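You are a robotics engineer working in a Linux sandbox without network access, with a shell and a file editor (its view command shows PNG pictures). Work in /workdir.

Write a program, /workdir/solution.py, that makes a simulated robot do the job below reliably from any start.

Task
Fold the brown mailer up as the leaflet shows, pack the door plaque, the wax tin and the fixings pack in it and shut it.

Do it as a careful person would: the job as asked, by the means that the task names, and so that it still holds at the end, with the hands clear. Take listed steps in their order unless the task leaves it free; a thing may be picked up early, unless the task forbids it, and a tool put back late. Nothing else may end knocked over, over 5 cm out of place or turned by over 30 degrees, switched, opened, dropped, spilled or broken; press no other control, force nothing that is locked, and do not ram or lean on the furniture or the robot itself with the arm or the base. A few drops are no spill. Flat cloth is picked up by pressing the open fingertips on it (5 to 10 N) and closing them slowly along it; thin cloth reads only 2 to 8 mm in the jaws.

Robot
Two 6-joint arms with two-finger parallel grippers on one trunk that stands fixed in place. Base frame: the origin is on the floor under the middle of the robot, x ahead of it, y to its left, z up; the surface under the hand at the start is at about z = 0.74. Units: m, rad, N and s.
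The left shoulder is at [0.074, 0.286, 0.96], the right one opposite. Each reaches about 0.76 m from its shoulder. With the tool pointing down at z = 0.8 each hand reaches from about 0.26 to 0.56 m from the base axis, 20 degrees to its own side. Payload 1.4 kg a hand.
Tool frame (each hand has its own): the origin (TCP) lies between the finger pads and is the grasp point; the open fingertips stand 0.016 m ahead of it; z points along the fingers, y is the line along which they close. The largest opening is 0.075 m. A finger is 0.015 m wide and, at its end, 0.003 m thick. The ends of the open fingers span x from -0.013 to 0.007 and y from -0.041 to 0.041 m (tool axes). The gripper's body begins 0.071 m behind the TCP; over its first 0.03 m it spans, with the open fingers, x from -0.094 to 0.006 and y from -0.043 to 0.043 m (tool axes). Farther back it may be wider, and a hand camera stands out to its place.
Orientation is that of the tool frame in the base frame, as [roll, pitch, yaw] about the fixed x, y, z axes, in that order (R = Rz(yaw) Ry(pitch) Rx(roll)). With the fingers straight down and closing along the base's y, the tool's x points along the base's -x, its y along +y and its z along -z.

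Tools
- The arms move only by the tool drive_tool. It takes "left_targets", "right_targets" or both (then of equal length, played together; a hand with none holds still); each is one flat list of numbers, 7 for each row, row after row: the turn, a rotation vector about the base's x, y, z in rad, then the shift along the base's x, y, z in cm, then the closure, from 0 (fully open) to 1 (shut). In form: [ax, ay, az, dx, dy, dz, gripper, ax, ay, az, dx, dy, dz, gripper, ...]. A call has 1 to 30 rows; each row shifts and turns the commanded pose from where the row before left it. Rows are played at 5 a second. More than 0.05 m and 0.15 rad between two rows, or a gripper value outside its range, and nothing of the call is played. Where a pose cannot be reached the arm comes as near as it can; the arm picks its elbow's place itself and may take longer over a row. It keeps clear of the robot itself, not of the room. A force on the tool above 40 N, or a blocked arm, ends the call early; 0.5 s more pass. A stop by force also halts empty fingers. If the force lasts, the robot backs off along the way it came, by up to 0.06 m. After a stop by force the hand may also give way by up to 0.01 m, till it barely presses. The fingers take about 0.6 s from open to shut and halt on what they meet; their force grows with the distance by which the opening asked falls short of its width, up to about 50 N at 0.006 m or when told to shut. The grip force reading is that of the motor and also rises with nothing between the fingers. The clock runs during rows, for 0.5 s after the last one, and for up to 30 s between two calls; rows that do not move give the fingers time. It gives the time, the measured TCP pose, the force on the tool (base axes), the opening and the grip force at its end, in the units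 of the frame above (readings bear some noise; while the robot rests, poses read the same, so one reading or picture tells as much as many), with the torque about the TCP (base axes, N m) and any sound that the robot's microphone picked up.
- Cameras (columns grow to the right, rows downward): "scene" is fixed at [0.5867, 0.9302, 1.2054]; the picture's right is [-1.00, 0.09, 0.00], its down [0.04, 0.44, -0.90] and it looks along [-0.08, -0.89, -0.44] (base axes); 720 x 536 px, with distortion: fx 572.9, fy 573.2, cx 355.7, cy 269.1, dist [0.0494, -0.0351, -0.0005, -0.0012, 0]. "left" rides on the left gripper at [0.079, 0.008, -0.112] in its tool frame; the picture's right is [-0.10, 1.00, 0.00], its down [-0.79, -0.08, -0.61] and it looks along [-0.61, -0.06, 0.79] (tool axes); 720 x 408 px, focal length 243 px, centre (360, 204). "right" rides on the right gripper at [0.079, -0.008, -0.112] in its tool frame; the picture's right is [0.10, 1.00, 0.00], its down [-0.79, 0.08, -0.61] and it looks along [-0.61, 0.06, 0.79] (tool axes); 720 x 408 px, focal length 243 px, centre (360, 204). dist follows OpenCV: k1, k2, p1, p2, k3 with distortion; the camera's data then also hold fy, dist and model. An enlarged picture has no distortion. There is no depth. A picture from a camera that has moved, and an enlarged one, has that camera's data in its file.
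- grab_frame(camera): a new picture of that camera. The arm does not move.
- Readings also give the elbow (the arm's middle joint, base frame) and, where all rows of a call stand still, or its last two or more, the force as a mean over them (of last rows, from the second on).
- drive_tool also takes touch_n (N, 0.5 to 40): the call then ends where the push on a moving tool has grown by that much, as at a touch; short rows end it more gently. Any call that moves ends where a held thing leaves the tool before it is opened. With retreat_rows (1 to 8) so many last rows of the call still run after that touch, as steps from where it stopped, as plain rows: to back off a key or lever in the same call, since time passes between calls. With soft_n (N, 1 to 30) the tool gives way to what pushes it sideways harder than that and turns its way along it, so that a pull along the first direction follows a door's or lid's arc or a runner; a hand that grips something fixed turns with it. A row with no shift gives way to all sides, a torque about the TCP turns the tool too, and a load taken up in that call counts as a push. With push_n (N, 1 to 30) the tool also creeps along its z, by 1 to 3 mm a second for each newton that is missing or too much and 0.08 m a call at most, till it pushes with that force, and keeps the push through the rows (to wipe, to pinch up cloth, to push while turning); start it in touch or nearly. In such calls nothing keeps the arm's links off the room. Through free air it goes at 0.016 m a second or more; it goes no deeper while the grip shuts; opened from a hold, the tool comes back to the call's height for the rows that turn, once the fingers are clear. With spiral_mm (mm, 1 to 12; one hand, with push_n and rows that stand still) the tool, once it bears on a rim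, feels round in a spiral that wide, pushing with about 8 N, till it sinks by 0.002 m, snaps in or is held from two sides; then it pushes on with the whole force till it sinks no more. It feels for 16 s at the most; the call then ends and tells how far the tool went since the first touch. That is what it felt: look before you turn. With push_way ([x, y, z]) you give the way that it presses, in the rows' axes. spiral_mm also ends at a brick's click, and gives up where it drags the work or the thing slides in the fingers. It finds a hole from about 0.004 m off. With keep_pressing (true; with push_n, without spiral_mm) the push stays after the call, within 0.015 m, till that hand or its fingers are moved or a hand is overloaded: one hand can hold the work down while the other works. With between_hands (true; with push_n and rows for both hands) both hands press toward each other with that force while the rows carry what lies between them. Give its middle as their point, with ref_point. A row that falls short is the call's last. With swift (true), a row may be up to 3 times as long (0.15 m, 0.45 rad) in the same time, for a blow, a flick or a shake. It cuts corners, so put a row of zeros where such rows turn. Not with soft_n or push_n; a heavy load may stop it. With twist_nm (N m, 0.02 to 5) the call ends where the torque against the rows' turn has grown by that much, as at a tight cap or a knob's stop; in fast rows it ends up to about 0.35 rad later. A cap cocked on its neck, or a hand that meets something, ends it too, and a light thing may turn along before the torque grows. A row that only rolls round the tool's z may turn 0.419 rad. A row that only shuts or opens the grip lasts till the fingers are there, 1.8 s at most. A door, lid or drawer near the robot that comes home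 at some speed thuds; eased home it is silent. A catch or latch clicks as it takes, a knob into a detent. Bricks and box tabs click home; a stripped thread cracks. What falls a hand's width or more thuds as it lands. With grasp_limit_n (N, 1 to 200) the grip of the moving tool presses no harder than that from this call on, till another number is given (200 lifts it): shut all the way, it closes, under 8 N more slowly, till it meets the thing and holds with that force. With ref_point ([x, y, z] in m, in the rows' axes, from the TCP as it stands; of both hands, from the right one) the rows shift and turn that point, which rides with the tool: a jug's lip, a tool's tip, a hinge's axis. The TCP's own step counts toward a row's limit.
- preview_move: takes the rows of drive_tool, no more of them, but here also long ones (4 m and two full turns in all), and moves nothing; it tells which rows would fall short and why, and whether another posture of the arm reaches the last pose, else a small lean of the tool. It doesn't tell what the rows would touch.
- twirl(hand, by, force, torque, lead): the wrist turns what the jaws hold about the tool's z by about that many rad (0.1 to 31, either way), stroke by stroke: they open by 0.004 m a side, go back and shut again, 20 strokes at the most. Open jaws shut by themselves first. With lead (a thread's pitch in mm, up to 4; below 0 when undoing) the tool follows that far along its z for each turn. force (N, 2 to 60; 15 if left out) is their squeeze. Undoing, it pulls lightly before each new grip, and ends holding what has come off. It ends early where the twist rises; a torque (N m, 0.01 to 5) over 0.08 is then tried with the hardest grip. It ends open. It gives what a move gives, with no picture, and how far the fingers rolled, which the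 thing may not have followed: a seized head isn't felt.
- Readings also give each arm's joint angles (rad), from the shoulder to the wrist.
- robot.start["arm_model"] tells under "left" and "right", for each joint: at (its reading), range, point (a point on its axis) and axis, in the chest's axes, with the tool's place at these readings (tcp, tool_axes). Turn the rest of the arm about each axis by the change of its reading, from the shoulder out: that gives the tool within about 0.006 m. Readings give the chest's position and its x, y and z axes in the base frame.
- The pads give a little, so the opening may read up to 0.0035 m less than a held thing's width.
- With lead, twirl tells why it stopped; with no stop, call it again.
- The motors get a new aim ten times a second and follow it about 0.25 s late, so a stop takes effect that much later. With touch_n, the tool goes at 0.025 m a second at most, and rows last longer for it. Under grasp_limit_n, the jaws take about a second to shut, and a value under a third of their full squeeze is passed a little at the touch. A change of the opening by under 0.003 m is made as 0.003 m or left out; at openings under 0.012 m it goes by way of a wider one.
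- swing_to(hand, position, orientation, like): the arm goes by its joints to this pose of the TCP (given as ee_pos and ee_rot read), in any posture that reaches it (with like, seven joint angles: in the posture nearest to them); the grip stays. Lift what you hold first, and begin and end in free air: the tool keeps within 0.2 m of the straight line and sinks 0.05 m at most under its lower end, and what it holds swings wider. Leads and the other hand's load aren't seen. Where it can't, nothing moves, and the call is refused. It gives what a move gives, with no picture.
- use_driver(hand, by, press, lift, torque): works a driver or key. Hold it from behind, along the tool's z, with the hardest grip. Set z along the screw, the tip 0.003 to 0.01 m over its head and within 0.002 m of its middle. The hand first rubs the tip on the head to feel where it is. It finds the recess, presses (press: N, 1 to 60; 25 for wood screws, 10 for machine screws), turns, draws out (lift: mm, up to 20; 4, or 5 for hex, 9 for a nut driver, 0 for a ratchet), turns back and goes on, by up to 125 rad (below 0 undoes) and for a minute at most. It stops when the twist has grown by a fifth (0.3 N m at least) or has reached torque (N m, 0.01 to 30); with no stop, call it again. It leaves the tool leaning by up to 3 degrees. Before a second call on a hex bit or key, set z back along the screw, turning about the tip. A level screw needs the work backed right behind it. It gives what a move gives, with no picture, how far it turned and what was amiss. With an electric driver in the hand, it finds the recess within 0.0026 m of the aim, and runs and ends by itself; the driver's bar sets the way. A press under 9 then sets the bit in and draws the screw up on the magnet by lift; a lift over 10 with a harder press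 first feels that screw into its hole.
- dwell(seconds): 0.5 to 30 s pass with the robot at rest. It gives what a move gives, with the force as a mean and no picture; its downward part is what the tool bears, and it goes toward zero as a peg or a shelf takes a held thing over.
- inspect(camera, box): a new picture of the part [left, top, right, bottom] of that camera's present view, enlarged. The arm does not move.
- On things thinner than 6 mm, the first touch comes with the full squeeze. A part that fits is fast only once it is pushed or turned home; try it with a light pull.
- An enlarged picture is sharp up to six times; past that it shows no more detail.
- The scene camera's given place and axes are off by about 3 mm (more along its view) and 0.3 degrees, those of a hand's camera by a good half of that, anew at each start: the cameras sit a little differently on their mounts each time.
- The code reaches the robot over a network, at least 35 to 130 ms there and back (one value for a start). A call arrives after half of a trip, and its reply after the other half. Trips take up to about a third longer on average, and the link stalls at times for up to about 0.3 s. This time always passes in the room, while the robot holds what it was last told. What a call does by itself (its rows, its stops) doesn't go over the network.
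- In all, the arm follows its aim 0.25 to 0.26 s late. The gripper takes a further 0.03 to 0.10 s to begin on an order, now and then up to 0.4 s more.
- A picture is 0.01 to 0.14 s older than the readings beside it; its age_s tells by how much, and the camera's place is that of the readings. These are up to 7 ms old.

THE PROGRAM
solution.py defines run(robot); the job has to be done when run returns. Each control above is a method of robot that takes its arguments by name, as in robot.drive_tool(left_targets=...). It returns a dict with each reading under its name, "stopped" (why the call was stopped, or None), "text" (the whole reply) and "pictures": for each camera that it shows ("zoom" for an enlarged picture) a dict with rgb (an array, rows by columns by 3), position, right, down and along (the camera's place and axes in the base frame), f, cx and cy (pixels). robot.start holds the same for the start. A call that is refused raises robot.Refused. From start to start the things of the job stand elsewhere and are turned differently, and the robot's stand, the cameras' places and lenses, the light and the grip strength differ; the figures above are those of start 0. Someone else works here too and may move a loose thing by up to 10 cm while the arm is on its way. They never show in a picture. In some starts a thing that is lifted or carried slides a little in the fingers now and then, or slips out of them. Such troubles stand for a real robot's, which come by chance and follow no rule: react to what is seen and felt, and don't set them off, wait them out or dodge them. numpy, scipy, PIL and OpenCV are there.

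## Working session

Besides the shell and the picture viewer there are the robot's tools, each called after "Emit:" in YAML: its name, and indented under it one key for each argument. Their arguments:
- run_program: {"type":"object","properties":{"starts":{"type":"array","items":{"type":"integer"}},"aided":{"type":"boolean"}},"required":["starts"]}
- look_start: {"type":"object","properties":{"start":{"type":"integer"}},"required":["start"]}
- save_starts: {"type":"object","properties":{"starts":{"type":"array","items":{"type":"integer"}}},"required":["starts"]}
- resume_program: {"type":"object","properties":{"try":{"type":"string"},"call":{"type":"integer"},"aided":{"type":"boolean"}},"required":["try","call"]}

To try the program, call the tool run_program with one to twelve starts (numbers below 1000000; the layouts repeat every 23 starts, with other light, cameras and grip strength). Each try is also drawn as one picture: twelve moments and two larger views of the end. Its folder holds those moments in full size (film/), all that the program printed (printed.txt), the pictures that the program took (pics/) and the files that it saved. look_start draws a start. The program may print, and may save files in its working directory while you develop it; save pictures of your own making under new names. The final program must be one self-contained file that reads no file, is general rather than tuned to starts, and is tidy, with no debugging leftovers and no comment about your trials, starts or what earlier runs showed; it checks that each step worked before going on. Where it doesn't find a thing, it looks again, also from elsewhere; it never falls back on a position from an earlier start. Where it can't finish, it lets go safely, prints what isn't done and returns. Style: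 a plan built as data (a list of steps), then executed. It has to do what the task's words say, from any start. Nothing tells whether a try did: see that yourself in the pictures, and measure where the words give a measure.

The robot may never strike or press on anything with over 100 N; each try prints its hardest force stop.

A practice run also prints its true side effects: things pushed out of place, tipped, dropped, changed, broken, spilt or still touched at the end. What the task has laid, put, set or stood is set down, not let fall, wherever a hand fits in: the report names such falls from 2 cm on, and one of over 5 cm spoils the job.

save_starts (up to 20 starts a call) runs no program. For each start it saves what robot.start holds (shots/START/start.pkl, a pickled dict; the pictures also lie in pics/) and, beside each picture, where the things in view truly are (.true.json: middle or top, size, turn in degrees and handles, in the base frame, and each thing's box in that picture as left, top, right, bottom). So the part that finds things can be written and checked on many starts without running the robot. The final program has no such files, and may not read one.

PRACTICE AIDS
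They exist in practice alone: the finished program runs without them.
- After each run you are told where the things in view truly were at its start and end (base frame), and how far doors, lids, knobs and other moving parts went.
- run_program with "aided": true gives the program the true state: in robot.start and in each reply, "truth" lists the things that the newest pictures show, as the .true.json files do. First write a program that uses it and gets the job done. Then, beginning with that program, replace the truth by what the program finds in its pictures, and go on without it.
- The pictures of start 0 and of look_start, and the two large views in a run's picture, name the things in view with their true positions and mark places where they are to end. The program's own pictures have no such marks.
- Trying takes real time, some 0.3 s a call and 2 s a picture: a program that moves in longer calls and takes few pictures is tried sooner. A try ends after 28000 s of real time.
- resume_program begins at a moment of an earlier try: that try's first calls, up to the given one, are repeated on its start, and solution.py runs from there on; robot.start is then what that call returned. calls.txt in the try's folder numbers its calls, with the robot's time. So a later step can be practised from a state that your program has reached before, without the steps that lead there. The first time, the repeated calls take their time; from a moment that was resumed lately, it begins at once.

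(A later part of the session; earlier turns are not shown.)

Emit:
run_program:
  starts: [300,301,302,303,304,305,306,307,308,309,310,311]
  aided: false

```text
start 300: the program ran to its end; ended at 1097 s after 602 calls; force stops 0; side effects: none; picture: runs/099_start300/film.png
truly, at the start (base frame, m): brown mailer middle [0.398, 0.272, 0.741], turned -88.0 degrees; door plaque middle [0.287, -0.135, 0.765], turned -76.0 degrees; brown mailer inside top [0.402, 0.272, 0.743], turned -88.0 degrees; wax tin middle [0.366, -0.12, 0.765], turned -79.0 degrees; fixings pack middle [0.444, -0.105, 0.765], turned -84.0 degrees; brown mailer front wall middle [0.295, 0.267, 0.741], turned to 0.0 degrees (shut 90.0, open 0.0); brown mailer right front ear middle [0.301, 0.132, 0.741], turned to -0.0 degrees (shut 90.0, open 0.0); brown mailer right outer wall middle [0.403, 0.127, 0.741], turned to 0.0 degrees (shut 90.0, open 0.0); brown mailer right wall top middle [0.405, 0.087, 0.741], turned to 0.0 degrees (shut 90.0, open 0.0); brown mailer back wall middle [0.501, 0.276, 0.741], turned to -0.0 degrees (shut 90.0, open 0.0); brown mailer right inner wall middle [0.407, 0.048, 0.741], turned to 0.0 degrees (shut 90.0, open 0.0); brown mailer right back ear middle [0.505, 0.141, 0.741], turned to 0.0 degrees (shut 90.0, open 0.0); brown mailer left front ear middle [0.291, 0.402, 0.741], turned to -0.0 degrees (shut 90.0, open 0.0); brown mailer left outer wall middle [0.392, 0.416, 0.741], turned to 0.0 degrees (shut 90.0, open 0.0); brown mailer left wall top middle [0.39, 0.456, 0.741], turned to 0.0 degrees (shut 90.0, open 0.0); brown mailer left back ear middle [0.494, 0.411, 0.741], turned to 0.0 degrees (shut 90.0, open 0.0)
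truly, at the end (base frame, m): brown mailer middle [0.375, 0.144, 0.741], turned -97.0 degrees; order board middle [0.366, -0.12, 0.748], turned -79.0 degrees; brown mailer left wall top middle [0.387, 0.248, 0.815], turned to 81.1 degrees (shut 90.0, open 0.0); brown mailer left front ear middle [0.351, 0.252, 0.777], turned to 89.6 degrees (shut 90.0, open 0.0); brown mailer right wall top middle [0.362, 0.039, 0.815], turned to 83.7 degrees (shut 90.0, open 0.0); brown mailer left outer wall middle [0.388, 0.251, 0.778], turned to 89.7 degrees (shut 90.0, open 0.0); brown mailer left inner wall middle [0.387, 0.244, 0.78], turned to 98.3 degrees (shut 90.0, open 0.0); brown mailer left lid wing middle [0.387, 0.239, 0.785], turned to 91.7 degrees (shut 90.0, open 0.0); brown mailer right outer wall middle [0.362, 0.036, 0.778], turned to 89.7 degrees (shut 90.0, open 0.0); brown mailer right inner wall middle [0.363, 0.043, 0.779], turned to 95.7 degrees (shut 90.0, open 0.0); brown mailer right lid wing middle [0.364, 0.047, 0.785], turned to 89.8 degrees (shut 90.0, open 0.0); brown mailer lid middle [0.375, 0.144, 0.812], turned to 91.0 degrees (shut 90.0, open 0.0); brown mailer front wall middle [0.308, 0.152, 0.778], turned to 89.3 degrees (shut 90.0, open 0.0); brown mailer tuck flap middle [0.311, 0.151, 0.777], turned to 88.7 degrees (shut 90.0, open 0.0); blue t-shirt middle [0.61, -0.407, 0.751], its own corners (two of the hem, then the upper outer ends) [[0.565, -0.249, 0.749], [0.657, -0.249, 0.75], [0.71, -0.352, 0.75], [0.509, -0.352, 0.75]], the middle of its top edge [0.61, -0.224, 0.742], 29% lying open; brown mailer back wall middle [0.44, 0.136, 0.778], turned to 91.0 degrees (shut 90.0, open 0.0)
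truly, parts that move: brown mailer front wall turns from 90 (shut) to 0 (open) degrees: 0 at the start, 0 to 132.6 on the way, 89.3 at the end; brown mailer right front ear turns from 90 (shut) to 0 (open) degrees: -0 at the start, -0 to 146.3 on the way, 89.6 at the end; brown mailer right outer wall turns from 90 (shut) to 0 (open) degrees: 0 at the start, 0 to 90.3 on the way, 89.7 at the end; brown mailer right wall top turns from 90 (shut) to 0 (open) degrees: 0 at the start, 0 to 99.3 on the way, 83.7 at the end; brown mailer back wall turns from 90 (shut) to 0 (open) degrees: -0 at the start, -0 to 147.4 on the way, 91 at the end; brown mailer right inner wall turns from 90 (shut) to 0 (open) degrees: 0 at the start, 0 to 103.3 on the way, 95.7 at the end; brown mailer right back ear turns from 90 (shut) to 0 (open) degrees: 0 at the start, -28.8 to 145.1 on the way, 89.6 at the end; brown mailer left front ear turns from 90 (shut) to 0 (open) degrees: -0 at the start, -0 to 142.2 on the way, 89.6 at the end
The mailer is folded, packed and shut.

start 301: the program ran to its end; ended at 1143 s after 611 calls; force stops 0; side effects: none; picture: runs/099_start301/film.png
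truly, at the start (base frame, m): brown mailer middle [0.346, 0.243, 0.741], turned -84.0 degrees; door plaque middle [0.288, -0.084, 0.765], turned -102.0 degrees; brown mailer inside top [0.35, 0.243, 0.743], turned -84.0 degrees; wax tin middle [0.365, -0.105, 0.765], turned -105.0 degrees; fixings pack middle [0.442, -0.126, 0.765], turned -110.0 degrees; brown mailer right outer wall middle [0.361, 0.099, 0.741], turned to 0.0 degrees (shut 90.0, open 0.0); brown mailer front wall middle [0.244, 0.232, 0.741], turned to 0.0 degrees (shut 90.0, open 0.0); brown mailer right front ear middle [0.259, 0.097, 0.741], turned to -0.0 degrees (shut 90.0, open 0.0); brown mailer back wall middle [0.448, 0.254, 0.741], turned to -0.0 degrees (shut 90.0, open 0.0); brown mailer right wall top middle [0.366, 0.059, 0.741], turned to 0.0 degrees (shut 90.0, open 0.0); brown mailer right back ear middle [0.462, 0.119, 0.741], turned to 0.0 degrees (shut 90.0, open 0.0); brown mailer right inner wall middle [0.37, 0.02, 0.741], turned to 0.0 degrees (shut 90.0, open 0.0); brown mailer left outer wall middle [0.33, 0.387, 0.741], turned to 0.0 degrees (shut 90.0, open 0.0); brown mailer left front ear middle [0.23, 0.366, 0.741], turned to -0.0 degrees (shut 90.0, open 0.0); brown mailer left back ear middle [0.432, 0.388, 0.741], turned to 0.0 degrees (shut 90.0, open 0.0); brown mailer lid middle [0.549, 0.265, 0.741], turned to 0.0 degrees (shut 90.0, open 0.0)
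truly, at the end (base frame, m): brown mailer middle [0.377, 0.144, 0.741], turned -96.0 degrees; order board middle [0.365, -0.105, 0.748], turned -105.0 degrees; brown mailer left wall top middle [0.388, 0.249, 0.815], turned to 81.1 degrees (shut 90.0, open 0.0); brown mailer left front ear middle [0.352, 0.253, 0.777], turned to 89.6 degrees (shut 90.0, open 0.0); brown mailer right wall top middle [0.365, 0.04, 0.815], turned to 81.5 degrees (shut 90.0, open 0.0); brown mailer left outer wall middle [0.389, 0.252, 0.778], turned to 89.7 degrees (shut 90.0, open 0.0); brown mailer left inner wall middle [0.388, 0.245, 0.78], turned to 98.3 degrees (shut 90.0, open 0.0); brown mailer left lid wing middle [0.388, 0.24, 0.785], turned to 91.1 degrees (shut 90.0, open 0.0); brown mailer right outer wall middle [0.364, 0.036, 0.778], turned to 89.7 degrees (shut 90.0, open 0.0); brown mailer right inner wall middle [0.365, 0.044, 0.78], turned to 97.9 degrees (shut 90.0, open 0.0); brown mailer lid middle [0.377, 0.144, 0.812], turned to 91.0 degrees (shut 90.0, open 0.0); brown mailer front wall middle [0.31, 0.152, 0.778], turned to 89.3 degrees (shut 90.0, open 0.0); brown mailer tuck flap middle [0.313, 0.151, 0.777], turned to 88.7 degrees (shut 90.0, open 0.0); blue t-shirt middle [0.61, -0.407, 0.751], its own corners (two of the hem, then the upper outer ends) [[0.564, -0.25, 0.749], [0.656, -0.25, 0.75], [0.71, -0.352, 0.75], [0.509, -0.352, 0.75]], the middle of its top edge [0.61, -0.224, 0.742], 29% lying open; brown mailer back wall middle [0.442, 0.137, 0.778], turned to 91.0 degrees (shut 90.0, open 0.0)
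truly, parts that move: brown mailer right outer wall turns from 90 (shut) to 0 (open) degrees: 0 at the start, 0 to 89.9 on the way, 89.7 at the end; brown mailer front wall turns from 90 (shut) to 0 (open) degrees: 0 at the start, 0 to 133.3 on the way, 89.3 at the end; brown mailer right front ear turns from 90 (shut) to 0 (open) degrees: -0 at the start, -0 to 145.7 on the way, 89.6 at the end; brown mailer back wall turns from 90 (shut) to 0 (open) degrees: -0 at the start, -0 to 147.4 on the way, 91 at the end; brown mailer right wall top turns from 90 (shut) to 0 (open) degrees: 0 at the start, 0 to 98.1 on the way, 81.5 at the end; brown mailer right back ear turns from 90 (shut) to 0 (open) degrees: 0 at the start, -28.6 to 145.6 on the way, 89.6 at the end; brown mailer right inner wall turns from 90 (shut) to 0 (open) degrees: 0 at the start, 0 to 108.8 on the way, 97.9 at the end; brown mailer left outer wall turns from 90 (shut) to 0 (open) degrees: 0 at the start, 0 to 90.3 on the way, 89.7 at the end
The mailer is folded, packed and shut.

start 302: the program ran to its end; ended at 1148 s after 622 calls; force stops 0; side effects: none; picture: runs/099_start302/film.png
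truly, at the start (base frame, m): brown mailer middle [0.421, 0.084, 0.741], turned -78.0 degrees; door plaque middle [0.324, -0.145, 0.765], turned -173.0 degrees; brown mailer inside top [0.425, 0.085, 0.743], turned -78.0 degrees; wax tin middle [0.329, -0.225, 0.765], turned -176.0 degrees; fixings pack middle [0.334, -0.305, 0.765], turned 179.0 degrees; order board middle [0.329, -0.225, 0.748], turned -176.0 degrees; brown mailer front wall middle [0.32, 0.063, 0.741], turned to 0.0 degrees (shut 90.0, open 0.0); brown mailer left front ear middle [0.293, 0.196, 0.741], turned to -0.0 degrees (shut 90.0, open 0.0); brown mailer left outer wall middle [0.391, 0.226, 0.741], turned to 0.0 degrees (shut 90.0, open 0.0); brown mailer right front ear middle [0.349, -0.069, 0.741], turned to -0.0 degrees (shut 90.0, open 0.0); brown mailer right inner wall middle [0.467, -0.135, 0.741], turned to 0.0 degrees (shut 90.0, open 0.0); brown mailer left wall top middle [0.383, 0.265, 0.741], turned to 0.0 degrees (shut 90.0, open 0.0); brown mailer right wall top middle [0.459, -0.096, 0.741], turned to 0.0 degrees (shut 90.0, open 0.0); brown mailer back wall middle [0.522, 0.106, 0.741], turned to -0.0 degrees (shut 90.0, open 0.0); brown mailer right outer wall middle [0.451, -0.057, 0.741], turned to 0.0 degrees (shut 90.0, open 0.0); brown mailer left inner wall middle [0.374, 0.304, 0.741], turned to 0.0 degrees (shut 90.0, open 0.0)
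truly, at the end (base frame, m): brown mailer middle [0.371, 0.14, 0.741], turned -96.0 degrees; order board middle [0.329, -0.225, 0.748], turned -176.0 degrees; brown mailer left wall top middle [0.383, 0.245, 0.815], turned to 79.9 degrees (shut 90.0, open 0.0); brown mailer left front ear middle [0.346, 0.249, 0.777], turned to 89.6 degrees (shut 90.0, open 0.0); brown mailer right wall top middle [0.36, 0.036, 0.815], turned to 84.5 degrees (shut 90.0, open 0.0); brown mailer left outer wall middle [0.383, 0.248, 0.778], turned to 89.7 degrees (shut 90.0, open 0.0); brown mailer left inner wall middle [0.382, 0.241, 0.78], turned to 99.5 degrees (shut 90.0, open 0.0); brown mailer left lid wing middle [0.382, 0.236, 0.785], turned to 91.8 degrees (shut 90.0, open 0.0); brown mailer right outer wall middle [0.359, 0.032, 0.778], turned to 89.7 degrees (shut 90.0, open 0.0); brown mailer right inner wall middle [0.36, 0.04, 0.779], turned to 94.9 degrees (shut 90.0, open 0.0); brown mailer right lid wing middle [0.361, 0.043, 0.785], turned to 89.2 degrees (shut 90.0, open 0.0); brown mailer lid middle [0.371, 0.14, 0.812], turned to 91.0 degrees (shut 90.0, open 0.0); brown mailer front wall middle [0.305, 0.148, 0.778], turned to 89.3 degrees (shut 90.0, open 0.0); brown mailer tuck flap middle [0.308, 0.147, 0.777], turned to 88.7 degrees (shut 90.0, open 0.0); brown mailer back wall middle [0.437, 0.133, 0.778], turned to 91.0 degrees (shut 90.0, open 0.0)
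truly, parts that move: brown mailer front wall turns from 90 (shut) to 0 (open) degrees: 0 at the start, 0 to 127.9 on the way, 89.3 at the end; brown mailer left front ear turns from 90 (shut) to 0 (open) degrees: -0 at the start, -0 to 140 on the way, 89.6 at the end; brown mailer left outer wall turns from 90 (shut) to 0 (open) degrees: 0 at the start, 0 to 90.3 on the way, 89.7 at the end; brown mailer right front ear turns from 90 (shut) to 0 (open) degrees: -0 at the start, -0 to 144.5 on the way, 89.6 at the end; brown mailer right inner wall turns from 90 (shut) to 0 (open) degrees: 0 at the start, 0 to 110.6 on the way, 94.9 at the end; brown mailer left wall top turns from 90 (shut) to 0 (open) degrees: 0 at the start, 0 to 97.2 on the way, 79.9 at the end; brown mailer right wall top turns from 90 (shut) to 0 (open) degrees: 0 at the start, 0 to 98.2 on the way, 84.5 at the end; brown mailer back wall turns from 90 (shut) to 0 (open) degrees: -0 at the start, -0 to 146.7 on the way, 91 at the end
The mailer is folded, packed and shut.

start 303: the program ran to its end; ended at 1073 s after 592 calls; force stops 0; side effects: none; picture: runs/099_start303/film.png
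truly, at the start (base frame, m): brown mailer middle [0.398, 0.083, 0.741], turned -15.0 degrees; door plaque middle [0.352, -0.206, 0.765], turned -179.0 degrees; brown mailer inside top [0.399, 0.087, 0.743], turned -15.0 degrees; wax tin middle [0.35, -0.286, 0.765], turned 178.0 degrees; fixings pack middle [0.348, -0.366, 0.765], turned 173.0 degrees; brown mailer left front ear middle [0.241, 0.02, 0.741], turned to -0.0 degrees (shut 90.0, open 0.0); brown mailer left outer wall middle [0.258, 0.121, 0.741], turned to -0.0 degrees (shut 90.0, open 0.0); brown mailer left wall top middle [0.219, 0.131, 0.741], turned to -0.0 degrees (shut 90.0, open 0.0); brown mailer front wall middle [0.371, -0.016, 0.741], turned to 0.0 degrees (shut 90.0, open 0.0); order board middle [0.35, -0.286, 0.748], turned 178.0 degrees; brown mailer left inner wall middle [0.181, 0.141, 0.741], turned to -0.0 degrees (shut 90.0, open 0.0); brown mailer left back ear middle [0.294, 0.216, 0.741], turned to 0.0 degrees (shut 90.0, open 0.0); brown mailer back wall middle [0.425, 0.183, 0.741], turned to -0.0 degrees (shut 90.0, open 0.0); brown mailer right front ear middle [0.502, -0.05, 0.741], turned to -0.0 degrees (shut 90.0, open 0.0); brown mailer right outer wall middle [0.538, 0.045, 0.741], turned to 0.0 degrees (shut 90.0, open 0.0); brown mailer left lid wing middle [0.331, 0.313, 0.741], turned to 0.0 degrees (shut 90.0, open 0.0)
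truly, at the end (base frame, m): brown mailer middle [0.377, 0.144, 0.741], turned -96.0 degrees; order board middle [0.35, -0.286, 0.748], turned 178.0 degrees; brown mailer left wall top middle [0.389, 0.248, 0.815], turned to 81.1 degrees (shut 90.0, open 0.0); brown mailer right wall top middle [0.366, 0.039, 0.815], turned to 82.2 degrees (shut 90.0, open 0.0); brown mailer left outer wall middle [0.389, 0.252, 0.778], turned to 89.7 degrees (shut 90.0, open 0.0); brown mailer left inner wall middle [0.389, 0.244, 0.78], turned to 98.2 degrees (shut 90.0, open 0.0); brown mailer left lid wing middle [0.389, 0.239, 0.785], turned to 91.2 degrees (shut 90.0, open 0.0); brown mailer right outer wall middle [0.365, 0.036, 0.778], turned to 89.7 degrees (shut 90.0, open 0.0); brown mailer right front ear middle [0.329, 0.043, 0.777], turned to 89.6 degrees (shut 90.0, open 0.0); brown mailer right inner wall middle [0.366, 0.043, 0.779], turned to 97.2 degrees (shut 90.0, open 0.0); brown mailer lid middle [0.378, 0.144, 0.812], turned to 91.0 degrees (shut 90.0, open 0.0); brown mailer front wall middle [0.311, 0.151, 0.778], turned to 89.3 degrees (shut 90.0, open 0.0); brown mailer tuck flap middle [0.314, 0.151, 0.777], turned to 88.7 degrees (shut 90.0, open 0.0); brown mailer back wall middle [0.443, 0.136, 0.778], turned to 91.0 degrees (shut 90.0, open 0.0)
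truly, parts that move: brown mailer left front ear turns from 90 (shut) to 0 (open) degrees: -0 at the start, -0.4 to 141 on the way, 89.6 at the end; brown mailer left outer wall turns from 90 (shut) to 0 (open) degrees: -0 at the start, -0 to 90.3 on the way, 89.7 at the end; brown mailer left wall top turns from 90 (shut) to 0 (open) degrees: -0 at the start, -0 to 99 on the way, 81.1 at the end; brown mailer front wall turns from 90 (shut) to 0 (open) degrees: 0 at the start, 0 to 134.3 on the way, 89.3 at the end; brown mailer left inner wall turns from 90 (shut) to 0 (open) degrees: -0 at the start, -0 to 110.8 on the way, 98.2 at the end; brown mailer left back ear turns from 90 (shut) to 0 (open) degrees: 0 at the start, -35.6 to 139.7 on the way, 89.6 at the end; brown mailer back wall turns from 90 (shut) to 0 (open) degrees: -0 at the start, -0 to 149 on the way, 91 at the end; brown mailer right front ear turns from 90 (shut) to 0 (open) degrees: -0 at the start, -0.4 to 146.3 on the way, 89.6 at the end
Trouble while trying to pack the door plaque: a pose was out of reach
The mailer is folded, packed and shut.

start 304: the program ran to its end; ended at 1092 s after 606 calls; force stops 0; side effects: none; picture: runs/099_start304/film.png
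truly, at the start (base frame, m): brown mailer middle [0.444, 0.097, 0.741], turned -68.0 degrees; door plaque middle [0.565, -0.219, 0.765], turned 102.0 degrees; brown mailer inside top [0.448, 0.099, 0.743], turned -68.0 degrees; wax tin middle [0.486, -0.232, 0.765], turned 99.0 degrees; fixings pack middle [0.407, -0.244, 0.765], turned 94.0 degrees; brown mailer front wall middle [0.349, 0.059, 0.741], turned to 0.0 degrees (shut 90.0, open 0.0); brown mailer left front ear middle [0.299, 0.184, 0.741], turned to -0.0 degrees (shut 90.0, open 0.0); brown mailer left outer wall middle [0.39, 0.232, 0.741], turned to 0.0 degrees (shut 90.0, open 0.0); brown mailer right front ear middle [0.401, -0.066, 0.741], turned to -0.0 degrees (shut 90.0, open 0.0); brown mailer left wall top middle [0.375, 0.269, 0.741], turned to 0.0 degrees (shut 90.0, open 0.0); brown mailer right outer wall middle [0.499, -0.037, 0.741], turned to 0.0 degrees (shut 90.0, open 0.0); brown mailer back wall middle [0.54, 0.136, 0.741], turned to -0.0 degrees (shut 90.0, open 0.0); brown mailer left inner wall middle [0.36, 0.305, 0.741], turned to 0.0 degrees (shut 90.0, open 0.0); brown mailer left back ear middle [0.488, 0.261, 0.741], turned to 0.0 degrees (shut 90.0, open 0.0); brown mailer right wall top middle [0.514, -0.074, 0.741], turned to 0.0 degrees (shut 90.0, open 0.0); brown mailer right back ear middle [0.589, 0.011, 0.741], turned to 0.0 degrees (shut 90.0, open 0.0)
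truly, at the end (base frame, m): order board middle [0.486, -0.232, 0.748], turned 99.0 degrees; brown mailer left wall top middle [0.385, 0.247, 0.815], turned to 81.8 degrees (shut 90.0, open 0.0); brown mailer right wall top middle [0.363, 0.038, 0.815], turned to 83.6 degrees (shut 90.0, open 0.0); brown mailer left outer wall middle [0.385, 0.25, 0.778], turned to 89.7 degrees (shut 90.0, open 0.0); brown mailer left inner wall middle [0.384, 0.243, 0.779], turned to 97.6 degrees (shut 90.0, open 0.0); brown mailer left lid wing middle [0.384, 0.238, 0.785], turned to 91.2 degrees (shut 90.0, open 0.0); brown mailer right outer wall middle [0.363, 0.034, 0.778], turned to 89.7 degrees (shut 90.0, open 0.0); brown mailer right front ear middle [0.327, 0.041, 0.777], turned to 89.6 degrees (shut 90.0, open 0.0); brown mailer right inner wall middle [0.364, 0.041, 0.779], turned to 95.8 degrees (shut 90.0, open 0.0); brown mailer right lid wing middle [0.364, 0.045, 0.785], turned to 89.6 degrees (shut 90.0, open 0.0); brown mailer lid middle [0.374, 0.142, 0.812], turned to 91.0 degrees (shut 90.0, open 0.0); brown mailer front wall middle [0.307, 0.149, 0.778], turned to 89.3 degrees (shut 90.0, open 0.0); brown mailer tuck flap middle [0.31, 0.149, 0.777], turned to 88.7 degrees (shut 90.0, open 0.0); brown mailer back wall middle [0.439, 0.135, 0.778], turned to 91.0 degrees (shut 90.0, open 0.0)
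truly, parts that move: brown mailer front wall turns from 90 (shut) to 0 (open) degrees: 0 at the start, 0 to 132 on the way, 89.3 at the end; brown mailer left front ear turns from 90 (shut) to 0 (open) degrees: -0 at the start, -0 to 139.9 on the way, 89.6 at the end; brown mailer left outer wall turns from 90 (shut) to 0 (open) degrees: 0 at the start, 0 to 90.3 on the way, 89.7 at the end; brown mailer right front ear turns from 90 (shut) to 0 (open) degrees: -0 at the start, -0 to 146.9 on the way, 89.6 at the end; brown mailer left wall top turns from 90 (shut) to 0 (open) degrees: 0 at the start, 0 to 99.1 on the way, 81.8 at the end; brown mailer right outer wall turns from 90 (shut) to 0 (open) degrees: 0 at the start, 0 to 90 on the way, 89.7 at the end; brown mailer back wall turns from 90 (shut) to 0 (open) degrees: -0 at the start, -0 to 149.4 on the way, 91 at the end; brown mailer left inner wall turns from 90 (shut) to 0 (open) degrees: 0 at the start, 0 to 111.6 on the way, 97.6 at the end
The mailer is folded, packed and shut.

start 305: the program ran to its end; ended at 1140 s after 620 calls; force stops 0; side effects: none; picture: runs/099_start305/film.png
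truly, at the start (base frame, m): brown mailer middle [0.349, 0.086, 0.741], turned -67.0 degrees; door plaque middle [0.39, -0.305, 0.765], turned 88.0 degrees; brown mailer inside top [0.352, 0.087, 0.743], turned -67.0 degrees; wax tin middle [0.31, -0.299, 0.765], turned 85.0 degrees; fixings pack middle [0.23, -0.292, 0.765], turned 80.0 degrees; order board middle [0.31, -0.299, 0.748], turned 85.0 degrees; brown mailer front wall middle [0.254, 0.045, 0.741], turned to 0.0 degrees (shut 90.0, open 0.0); brown mailer right front ear middle [0.308, -0.078, 0.741], turned to -0.0 degrees (shut 90.0, open 0.0); brown mailer left front ear middle [0.202, 0.17, 0.741], turned to -0.0 degrees (shut 90.0, open 0.0); brown mailer right outer wall middle [0.406, -0.048, 0.741], turned to 0.0 degrees (shut 90.0, open 0.0); brown mailer right inner wall middle [0.437, -0.12, 0.741], turned to 0.0 degrees (shut 90.0, open 0.0); brown mailer left outer wall middle [0.292, 0.219, 0.741], turned to 0.0 degrees (shut 90.0, open 0.0); brown mailer back wall middle [0.444, 0.126, 0.741], turned to -0.0 degrees (shut 90.0, open 0.0); brown mailer right wall top middle [0.421, -0.084, 0.741], turned to 0.0 degrees (shut 90.0, open 0.0); brown mailer left wall top middle [0.276, 0.256, 0.741], turned to 0.0 degrees (shut 90.0, open 0.0); brown mailer right back ear middle [0.495, 0.001, 0.741], turned to 0.0 degrees (shut 90.0, open 0.0)
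truly, at the end (base frame, m): brown mailer middle [0.374, 0.138, 0.741], turned -97.0 degrees; order board middle [0.31, -0.299, 0.748], turned 85.0 degrees; brown mailer left wall top middle [0.388, 0.242, 0.815], turned to 81.0 degrees (shut 90.0, open 0.0); brown mailer left front ear middle [0.351, 0.247, 0.777], turned to 89.6 degrees (shut 90.0, open 0.0); brown mailer right wall top middle [0.361, 0.033, 0.815], turned to 82.4 degrees (shut 90.0, open 0.0); brown mailer left outer wall middle [0.388, 0.245, 0.778], turned to 89.7 degrees (shut 90.0, open 0.0); brown mailer left inner wall middle [0.387, 0.238, 0.78], turned to 98.3 degrees (shut 90.0, open 0.0); brown mailer left lid wing middle [0.387, 0.233, 0.785], turned to 92.4 degrees (shut 90.0, open 0.0); brown mailer right outer wall middle [0.361, 0.03, 0.778], turned to 89.7 degrees (shut 90.0, open 0.0); brown mailer right inner wall middle [0.361, 0.037, 0.779], turned to 97.0 degrees (shut 90.0, open 0.0); brown mailer lid middle [0.375, 0.138, 0.812], turned to 91.0 degrees (shut 90.0, open 0.0); brown mailer front wall middle [0.308, 0.146, 0.778], turned to 89.3 degrees (shut 90.0, open 0.0); brown mailer tuck flap middle [0.311, 0.146, 0.777], turned to 88.7 degrees (shut 90.0, open 0.0); brown mailer back wall middle [0.44, 0.129, 0.778], turned to 91.0 degrees (shut 90.0, open 0.0)
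truly, parts that move: brown mailer front wall turns from 90 (shut) to 0 (open) degrees: 0 at the start, 0 to 131.5 on the way, 89.3 at the end; brown mailer right front ear turns from 90 (shut) to 0 (open) degrees: -0 at the start, -0 to 146.7 on the way, 89.6 at the end; brown mailer left front ear turns from 90 (shut) to 0 (open) degrees: -0 at the start, -0 to 138.5 on the way, 89.6 at the end; brown mailer right outer wall turns from 90 (shut) to 0 (open) degrees: 0 at the start, 0 to 90 on the way, 89.7 at the end; brown mailer right inner wall turns from 90 (shut) to 0 (open) degrees: 0 at the start, 0 to 105.5 on the way, 97 at the end; brown mailer left outer wall turns from 90 (shut) to 0 (open) degrees: 0 at the start, 0 to 90.3 on the way, 89.7 at the end; brown mailer back wall turns from 90 (shut) to 0 (open) degrees: -0 at the start, -0 to 147.4 on the way, 91 at the end; brown mailer right wall top turns from 90 (shut) to 0 (open) degrees: 0 at the start, 0 to 98.2 on the way, 82.4 at the end
Trouble while trying to pack the wax tin: stopped in row 7 (right hand): the held thing left the tool; the commanded pose is now the measured one
The mailer is folded, packed and shut.

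start 306: the program ran to its end; ended at 952 s after 512 calls; force stops 0; side effects: none; picture: runs/099_start306/film.png
truly, at the start (base frame, m): brown mailer middle [0.293, 0.131, 0.741], turned -103.0 degrees; door plaque middle [0.227, -0.204, 0.765], turned -93.0 degrees; brown mailer inside top [0.297, 0.131, 0.743], turned -103.0 degrees; wax tin middle [0.306, -0.212, 0.765], turned -96.0 degrees; fixings pack middle [0.386, -0.22, 0.765], turned -101.0 degrees; brown mailer back wall middle [0.394, 0.108, 0.741], turned to -0.0 degrees (shut 90.0, open 0.0); brown mailer front wall middle [0.193, 0.155, 0.741], turned to 0.0 degrees (shut 90.0, open 0.0); brown mailer right outer wall middle [0.26, -0.01, 0.741], turned to 0.0 degrees (shut 90.0, open 0.0); brown mailer left outer wall middle [0.326, 0.273, 0.741], turned to 0.0 degrees (shut 90.0, open 0.0); brown mailer right back ear middle [0.362, -0.023, 0.741], turned to 0.0 degrees (shut 90.0, open 0.0); brown mailer left back ear middle [0.423, 0.24, 0.741], turned to 0.0 degrees (shut 90.0, open 0.0); order board middle [0.306, -0.212, 0.748], turned -96.0 degrees; brown mailer right front ear middle [0.163, 0.023, 0.741], turned to -0.0 degrees (shut 90.0, open 0.0); brown mailer lid middle [0.492, 0.085, 0.741], turned to 0.0 degrees (shut 90.0, open 0.0); brown mailer left front ear middle [0.225, 0.286, 0.741], turned to -0.0 degrees (shut 90.0, open 0.0); brown mailer right wall top middle [0.251, -0.049, 0.741], turned to 0.0 degrees (shut 90.0, open 0.0)
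truly, at the end (base frame, m): brown mailer middle [0.392, 0.17, 0.741], turned -91.0 degrees; door plaque middle [0.209, -0.2, 0.765], turned -95.0 degrees; brown mailer inside top [0.396, 0.17, 0.743], turned -91.0 degrees; wax tin middle [0.306, -0.212, 0.765], turned -96.0 degrees; fixings pack middle [0.386, -0.22, 0.765], turned -101.0 degrees; order board middle [0.306, -0.212, 0.748], turned -96.0 degrees; brown mailer left lid wing middle [0.462, 0.294, 0.88], turned to -0.0 degrees (shut 90.0, open 0.0); brown mailer left wall top middle [0.394, 0.275, 0.815], turned to 80.4 degrees (shut 90.0, open 0.0); brown mailer left outer wall middle [0.394, 0.279, 0.778], turned to 89.7 degrees (shut 90.0, open 0.0); brown mailer left inner wall middle [0.394, 0.272, 0.78], turned to 98.9 degrees (shut 90.0, open 0.0); brown mailer left back ear middle [0.431, 0.275, 0.777], turned to 89.6 degrees (shut 90.0, open 0.0); brown mailer right lid wing middle [0.458, 0.045, 0.88], turned to 0.0 degrees (shut 90.0, open 0.0); brown mailer right wall top middle [0.391, 0.065, 0.815], turned to 82.7 degrees (shut 90.0, open 0.0); brown mailer tuck flap middle [0.459, 0.169, 0.977], turned to 0.4 degrees (shut 90.0, open 0.0); brown mailer right front ear middle [0.354, 0.066, 0.777], turned to 89.6 degrees (shut 90.0, open 0.0); brown mailer right outer wall middle [0.391, 0.062, 0.778], turned to 89.7 degrees (shut 90.0, open 0.0)
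truly, parts that move: brown mailer back wall turns from 90 (shut) to 0 (open) degrees: -0 at the start, -0 to 147.3 on the way, 89.1 at the end; brown mailer front wall turns from 90 (shut) to 0 (open) degrees: 0 at the start, 0 to 132.4 on the way, 89.2 at the end; brown mailer right outer wall turns from 90 (shut) to 0 (open) degrees: 0 at the start, 0 to 90.2 on the way, 89.7 at the end; brown mailer left outer wall turns from 90 (shut) to 0 (open) degrees: 0 at the start, 0 to 90.3 on the way, 89.7 at the end; brown mailer right back ear turns from 90 (shut) to 0 (open) degrees: 0 at the start, -28.4 to 148 on the way, 89.6 at the end; brown mailer left back ear turns from 90 (shut) to 0 (open) degrees: 0 at the start, -28.4 to 140.5 on the way, 89.6 at the end; brown mailer right front ear turns from 90 (shut) to 0 (open) degrees: -0 at the start, -0 to 143.9 on the way, 89.6 at the end; brown mailer lid turns from 90 (shut) to 0 (open) degrees: 0 at the start, -17.1 to 32 on the way, 1.2 at the end
Trouble while trying to pack the door plaque: the door plaque is not in the hand
Trouble while trying to pack the door plaque: the door plaque is out of reach
Trouble while trying to pack the door plaque: the door plaque is out of reach
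Trouble while trying to pack the door plaque: the door plaque is out of reach
Trouble while trying to pack the door plaque: the door plaque is out of reach
Not done: pack the door plaque; pack the wax tin; pack the fixings pack; set the box straight; fold the left wing; fold the right wing; fold the tuck; turn the box; shut the lid; take the hands clear

start 307: the program ran to its end; ended at 1155 s after 636 calls; force stops 0; side effects: none; picture: runs/099_start307/film.png
truly, at the start (base frame, m): brown mailer middle [0.376, 0.112, 0.741], turned -59.0 degrees; door plaque middle [0.474, -0.234, 0.765], turned 93.0 degrees; brown mailer inside top [0.38, 0.114, 0.743], turned -59.0 degrees; wax tin middle [0.394, -0.234, 0.765], turned 90.0 degrees; fixings pack middle [0.314, -0.234, 0.765], turned 85.0 degrees; brown mailer front wall middle [0.288, 0.059, 0.741], turned to 0.0 degrees (shut 90.0, open 0.0); brown mailer left front ear middle [0.22, 0.175, 0.741], turned to -0.0 degrees (shut 90.0, open 0.0); brown mailer right front ear middle [0.359, -0.056, 0.741], turned to -0.0 degrees (shut 90.0, open 0.0); order board middle [0.394, -0.234, 0.748], turned 90.0 degrees; brown mailer left outer wall middle [0.301, 0.236, 0.741], turned to 0.0 degrees (shut 90.0, open 0.0); brown mailer right outer wall middle [0.451, -0.012, 0.741], turned to 0.0 degrees (shut 90.0, open 0.0); brown mailer left wall top middle [0.281, 0.27, 0.741], turned to 0.0 degrees (shut 90.0, open 0.0); brown mailer right wall top middle [0.472, -0.046, 0.741], turned to 0.0 degrees (shut 90.0, open 0.0); brown mailer back wall middle [0.465, 0.165, 0.741], turned to -0.0 degrees (shut 90.0, open 0.0); brown mailer left inner wall middle [0.261, 0.304, 0.741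], turned to 0.0 degrees (shut 90.0, open 0.0); brown mailer right inner wall middle [0.492, -0.08, 0.741], turned to 0.0 degrees (shut 90.0, open 0.0)
truly, at the end (base frame, m): brown mailer middle [0.375, 0.138, 0.741], turned -97.0 degrees; order board middle [0.394, -0.234, 0.748], turned 90.0 degrees; brown mailer left wall top middle [0.388, 0.243, 0.815], turned to 80.8 degrees (shut 90.0, open 0.0); brown mailer right wall top middle [0.363, 0.034, 0.815], turned to 83.4 degrees (shut 90.0, open 0.0); brown mailer left front ear middle [0.352, 0.247, 0.777], turned to 89.6 degrees (shut 90.0, open 0.0); brown mailer left outer wall middle [0.389, 0.246, 0.778], turned to 89.7 degrees (shut 90.0, open 0.0); brown mailer left inner wall middle [0.388, 0.239, 0.78], turned to 98.5 degrees (shut 90.0, open 0.0); brown mailer left lid wing middle [0.388, 0.234, 0.785], turned to 91.4 degrees (shut 90.0, open 0.0); brown mailer right outer wall middle [0.362, 0.03, 0.778], turned to 89.7 degrees (shut 90.0, open 0.0); brown mailer right inner wall middle [0.363, 0.038, 0.779], turned to 96.0 degrees (shut 90.0, open 0.0); brown mailer lid middle [0.376, 0.138, 0.812], turned to 91.0 degrees (shut 90.0, open 0.0); brown mailer front wall middle [0.309, 0.146, 0.778], turned to 89.3 degrees (shut 90.0, open 0.0); brown mailer tuck flap middle [0.312, 0.146, 0.777], turned to 88.7 degrees (shut 90.0, open 0.0); brown mailer back wall middle [0.441, 0.13, 0.778], turned to 91.0 degrees (shut 90.0, open 0.0)
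truly, parts that move: brown mailer front wall turns from 90 (shut) to 0 (open) degrees: 0 at the start, 0 to 128.3 on the way, 89.3 at the end; brown mailer left front ear turns from 90 (shut) to 0 (open) degrees: -0 at the start, -0 to 137.4 on the way, 89.6 at the end; brown mailer right front ear turns from 90 (shut) to 0 (open) degrees: -0 at the start, -0 to 146.3 on the way, 89.6 at the end; brown mailer left outer wall turns from 90 (shut) to 0 (open) degrees: 0 at the start, 0 to 90.3 on the way, 89.7 at the end; brown mailer right outer wall turns from 90 (shut) to 0 (open) degrees: 0 at the start, 0 to 90.1 on the way, 89.7 at the end; brown mailer left wall top turns from 90 (shut) to 0 (open) degrees: 0 at the start, 0 to 97.3 on the way, 80.8 at the end; brown mailer right wall top turns from 90 (shut) to 0 (open) degrees: 0 at the start, 0 to 98.8 on the way, 83.4 at the end; brown mailer back wall turns from 90 (shut) to 0 (open) degrees: -0 at the start, -0 to 147.3 on the way, 91 at the end
Trouble while trying to pack the fixings pack: stopped in row 7 (right hand): the held thing left the tool; the commanded pose is now the measured one
The mailer is folded, packed and shut.

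start 308: the program ran to its end; ended at 1036 s after 576 calls; force stops 0; side effects: none; picture: runs/099_start308/film.png
truly, at the start (base frame, m): brown mailer middle [0.407, 0.065, 0.741], turned -50.0 degrees; door plaque middle [0.303, -0.377, 0.765], turned -27.0 degrees; brown mailer inside top [0.41, 0.067, 0.743], turned -50.0 degrees; wax tin middle [0.343, -0.308, 0.765], turned -30.0 degrees; fixings pack middle [0.384, -0.239, 0.765], turned -35.0 degrees; order board middle [0.343, -0.308, 0.748], turned -30.0 degrees; brown mailer front wall middle [0.328, -0.001, 0.741], turned to 0.0 degrees (shut 90.0, open 0.0); brown mailer left front ear middle [0.242, 0.103, 0.741], turned to -0.0 degrees (shut 90.0, open 0.0); brown mailer left outer wall middle [0.314, 0.176, 0.741], turned to 0.0 degrees (shut 90.0, open 0.0); brown mailer left wall top middle [0.288, 0.206, 0.741], turned to 0.0 degrees (shut 90.0, open 0.0); brown mailer right front ear middle [0.416, -0.104, 0.741], turned to -0.0 degrees (shut 90.0, open 0.0); brown mailer left inner wall middle [0.263, 0.236, 0.741], turned to 0.0 degrees (shut 90.0, open 0.0); brown mailer right outer wall middle [0.5, -0.046, 0.741], turned to 0.0 degrees (shut 90.0, open 0.0); brown mailer back wall middle [0.486, 0.131, 0.741], turned to -0.0 degrees (shut 90.0, open 0.0); brown mailer left back ear middle [0.398, 0.234, 0.741], turned to 0.0 degrees (shut 90.0, open 0.0); brown mailer right inner wall middle [0.551, -0.107, 0.741], turned to 0.0 degrees (shut 90.0, open 0.0)
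truly, at the end (base frame, m): brown mailer middle [0.376, 0.145, 0.741], turned -97.0 degrees; order board middle [0.343, -0.308, 0.748], turned -30.0 degrees; brown mailer left wall top middle [0.388, 0.249, 0.815], turned to 82.5 degrees (shut 90.0, open 0.0); brown mailer left front ear middle [0.352, 0.253, 0.777], turned to 89.6 degrees (shut 90.0, open 0.0); brown mailer right wall top middle [0.364, 0.04, 0.815], turned to 81.5 degrees (shut 90.0, open 0.0); brown mailer left outer wall middle [0.389, 0.252, 0.778], turned to 89.7 degrees (shut 90.0, open 0.0); brown mailer left inner wall middle [0.388, 0.245, 0.779], turned to 96.9 degrees (shut 90.0, open 0.0); brown mailer left lid wing middle [0.388, 0.24, 0.785], turned to 91.9 degrees (shut 90.0, open 0.0); brown mailer right outer wall middle [0.363, 0.037, 0.778], turned to 89.7 degrees (shut 90.0, open 0.0); brown mailer right inner wall middle [0.364, 0.044, 0.78], turned to 97.9 degrees (shut 90.0, open 0.0); brown mailer right lid wing middle [0.365, 0.048, 0.785], turned to 89.2 degrees (shut 90.0, open 0.0); brown mailer lid middle [0.376, 0.145, 0.812], turned to 91.0 degrees (shut 90.0, open 0.0); brown mailer front wall middle [0.309, 0.152, 0.778], turned to 89.3 degrees (shut 90.0, open 0.0); brown mailer tuck flap middle [0.312, 0.152, 0.777], turned to 88.7 degrees (shut 90.0, open 0.0); brown mailer back wall middle [0.441, 0.137, 0.778], turned to 91.0 degrees (shut 90.0, open 0.0)
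truly, parts that move: brown mailer front wall turns from 90 (shut) to 0 (open) degrees: 0 at the start, 0 to 132.5 on the way, 89.3 at the end; brown mailer left front ear turns from 90 (shut) to 0 (open) degrees: -0 at the start, -0 to 139.3 on the way, 89.6 at the end; brown mailer left outer wall turns from 90 (shut) to 0 (open) degrees: 0 at the start, 0 to 90.3 on the way, 89.7 at the end; brown mailer left wall top turns from 90 (shut) to 0 (open) degrees: 0 at the start, 0 to 98.5 on the way, 82.5 at the end; brown mailer right front ear turns from 90 (shut) to 0 (open) degrees: -0 at the start, -0 to 142.8 on the way, 89.6 at the end; brown mailer left inner wall turns from 90 (shut) to 0 (open) degrees: 0 at the start, 0 to 110.5 on the way, 96.9 at the end; brown mailer right outer wall turns from 90 (shut) to 0 (open) degrees: 0 at the start, 0 to 89.9 on the way, 89.7 at the end; brown mailer back wall turns from 90 (shut) to 0 (open) degrees: -0 at the start, -0 to 148.6 on the way, 91 at the end
The mailer is folded, packed and shut.

start 309: the program ran to its end; ended at 1150 s after 646 calls; force stops 0; side effects: none; picture: runs/099_start309/film.png
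truly, at the start (base frame, m): brown mailer middle [0.401, 0.211, 0.741], turned -66.0 degrees; door plaque middle [0.523, -0.138, 0.765], turned 101.0 degrees; brown mailer inside top [0.405, 0.213, 0.743], turned -66.0 degrees; wax tin middle [0.443, -0.148, 0.765], turned 98.0 degrees; fixings pack middle [0.364, -0.159, 0.765], turned 93.0 degrees; brown mailer front wall middle [0.307, 0.17, 0.741], turned to 0.0 degrees (shut 90.0, open 0.0); brown mailer right front ear middle [0.362, 0.047, 0.741], turned to -0.0 degrees (shut 90.0, open 0.0); brown mailer left front ear middle [0.254, 0.294, 0.741], turned to -0.0 degrees (shut 90.0, open 0.0); brown mailer right outer wall middle [0.46, 0.079, 0.741], turned to 0.0 degrees (shut 90.0, open 0.0); brown mailer left outer wall middle [0.343, 0.344, 0.741], turned to 0.0 degrees (shut 90.0, open 0.0); brown mailer right wall top middle [0.476, 0.042, 0.741], turned to 0.0 degrees (shut 90.0, open 0.0); brown mailer back wall middle [0.496, 0.253, 0.741], turned to -0.0 degrees (shut 90.0, open 0.0); brown mailer left wall top middle [0.327, 0.381, 0.741], turned to 0.0 degrees (shut 90.0, open 0.0); brown mailer right inner wall middle [0.491, 0.006, 0.741], turned to 0.0 degrees (shut 90.0, open 0.0); brown mailer right back ear middle [0.549, 0.129, 0.741], turned to 0.0 degrees (shut 90.0, open 0.0); blue t-shirt middle [0.66, -0.457, 0.751], its own corners (two of the hem, then the upper outer ends) [[0.614, -0.3, 0.749], [0.706, -0.3, 0.75], [0.76, -0.402, 0.75], [0.559, -0.402, 0.75]], the middle of its top edge [0.66, -0.274, 0.742], 29% lying open
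truly, at the end (base frame, m): brown mailer middle [0.376, 0.147, 0.741], turned -96.0 degrees; order board middle [0.443, -0.148, 0.748], turned 98.0 degrees; brown mailer left wall top middle [0.388, 0.251, 0.815], turned to 81.7 degrees (shut 90.0, open 0.0); brown mailer left front ear middle [0.351, 0.255, 0.777], turned to 89.6 degrees (shut 90.0, open 0.0); brown mailer right wall top middle [0.364, 0.042, 0.815], turned to 81.7 degrees (shut 90.0, open 0.0); brown mailer left outer wall middle [0.388, 0.255, 0.778], turned to 89.7 degrees (shut 90.0, open 0.0); brown mailer left inner wall middle [0.387, 0.247, 0.779], turned to 97.6 degrees (shut 90.0, open 0.0); brown mailer left lid wing middle [0.387, 0.243, 0.785], turned to 90.8 degrees (shut 90.0, open 0.0); brown mailer right outer wall middle [0.364, 0.039, 0.778], turned to 89.7 degrees (shut 90.0, open 0.0); brown mailer right front ear middle [0.328, 0.046, 0.777], turned to 89.6 degrees (shut 90.0, open 0.0); brown mailer right inner wall middle [0.365, 0.046, 0.779], turned to 97.7 degrees (shut 90.0, open 0.0); brown mailer right lid wing middle [0.366, 0.051, 0.785], turned to 91.6 degrees (shut 90.0, open 0.0); brown mailer lid middle [0.376, 0.147, 0.812], turned to 91.0 degrees (shut 90.0, open 0.0); brown mailer front wall middle [0.309, 0.154, 0.778], turned to 89.3 degrees (shut 90.0, open 0.0); brown mailer tuck flap middle [0.312, 0.154, 0.777], turned to 88.7 degrees (shut 90.0, open 0.0); brown mailer back wall middle [0.441, 0.139, 0.778], turned to 91.0 degrees (shut 90.0, open 0.0)
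truly, parts that move: brown mailer front wall turns from 90 (shut) to 0 (open) degrees: 0 at the start, 0 to 130.4 on the way, 89.3 at the end; brown mailer right front ear turns from 90 (shut) to 0 (open) degrees: -0 at the start, -0 to 144.1 on the way, 89.6 at the end; brown mailer left front ear turns from 90 (shut) to 0 (open) degrees: -0 at the start, -0 to 140.8 on the way, 89.6 at the end; brown mailer right outer wall turns from 90 (shut) to 0 (open) degrees: 0 at the start, 0 to 90 on the way, 89.7 at the end; brown mailer left outer wall turns from 90 (shut) to 0 (open) degrees: 0 at the start, 0 to 90.3 on the way, 89.7 at the end; brown mailer right wall top turns from 90 (shut) to 0 (open) degrees: 0 at the start, 0 to 98.5 on the way, 81.7 at the end; brown mailer back wall turns from 90 (shut) to 0 (open) degrees: -0 at the start, -0 to 151.6 on the way, 91 at the end; brown mailer left wall top turns from 90 (shut) to 0 (open) degrees: 0 at the start, 0 to 99.3 on the way, 81.7 at the end
The mailer is folded, packed and shut.

start 310: the program ran to its end; ended at 1126 s after 624 calls; force stops 1, the hardest at 40 N; side effects: none; picture: runs/099_start310/film.png
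truly, at the start (base frame, m): brown mailer middle [0.349, 0.274, 0.741], turned -77.0 degrees; door plaque middle [0.385, -0.171, 0.765], turned -82.0 degrees; brown mailer inside top [0.353, 0.275, 0.743], turned -77.0 degrees; wax tin middle [0.465, -0.164, 0.765], turned -85.0 degrees; fixings pack middle [0.545, -0.157, 0.765], turned -90.0 degrees; brown mailer right outer wall middle [0.383, 0.133, 0.741], turned to 0.0 degrees (shut 90.0, open 0.0); brown mailer right front ear middle [0.282, 0.119, 0.741], turned to -0.0 degrees (shut 90.0, open 0.0); brown mailer right wall top middle [0.393, 0.095, 0.741], turned to 0.0 degrees (shut 90.0, open 0.0); brown mailer front wall middle [0.25, 0.25, 0.741], turned to 0.0 degrees (shut 90.0, open 0.0); brown mailer right back ear middle [0.48, 0.167, 0.741], turned to 0.0 degrees (shut 90.0, open 0.0); brown mailer right inner wall middle [0.402, 0.056, 0.741], turned to 0.0 degrees (shut 90.0, open 0.0); brown mailer back wall middle [0.45, 0.298, 0.741], turned to -0.0 degrees (shut 90.0, open 0.0); brown mailer right lid wing middle [0.578, 0.201, 0.741], turned to 0.0 degrees (shut 90.0, open 0.0); brown mailer left outer wall middle [0.316, 0.415, 0.741], turned to 0.0 degrees (shut 90.0, open 0.0); brown mailer left front ear middle [0.219, 0.382, 0.741], turned to -0.0 degrees (shut 90.0, open 0.0); brown mailer lid middle [0.548, 0.322, 0.741], turned to 0.0 degrees (shut 90.0, open 0.0)
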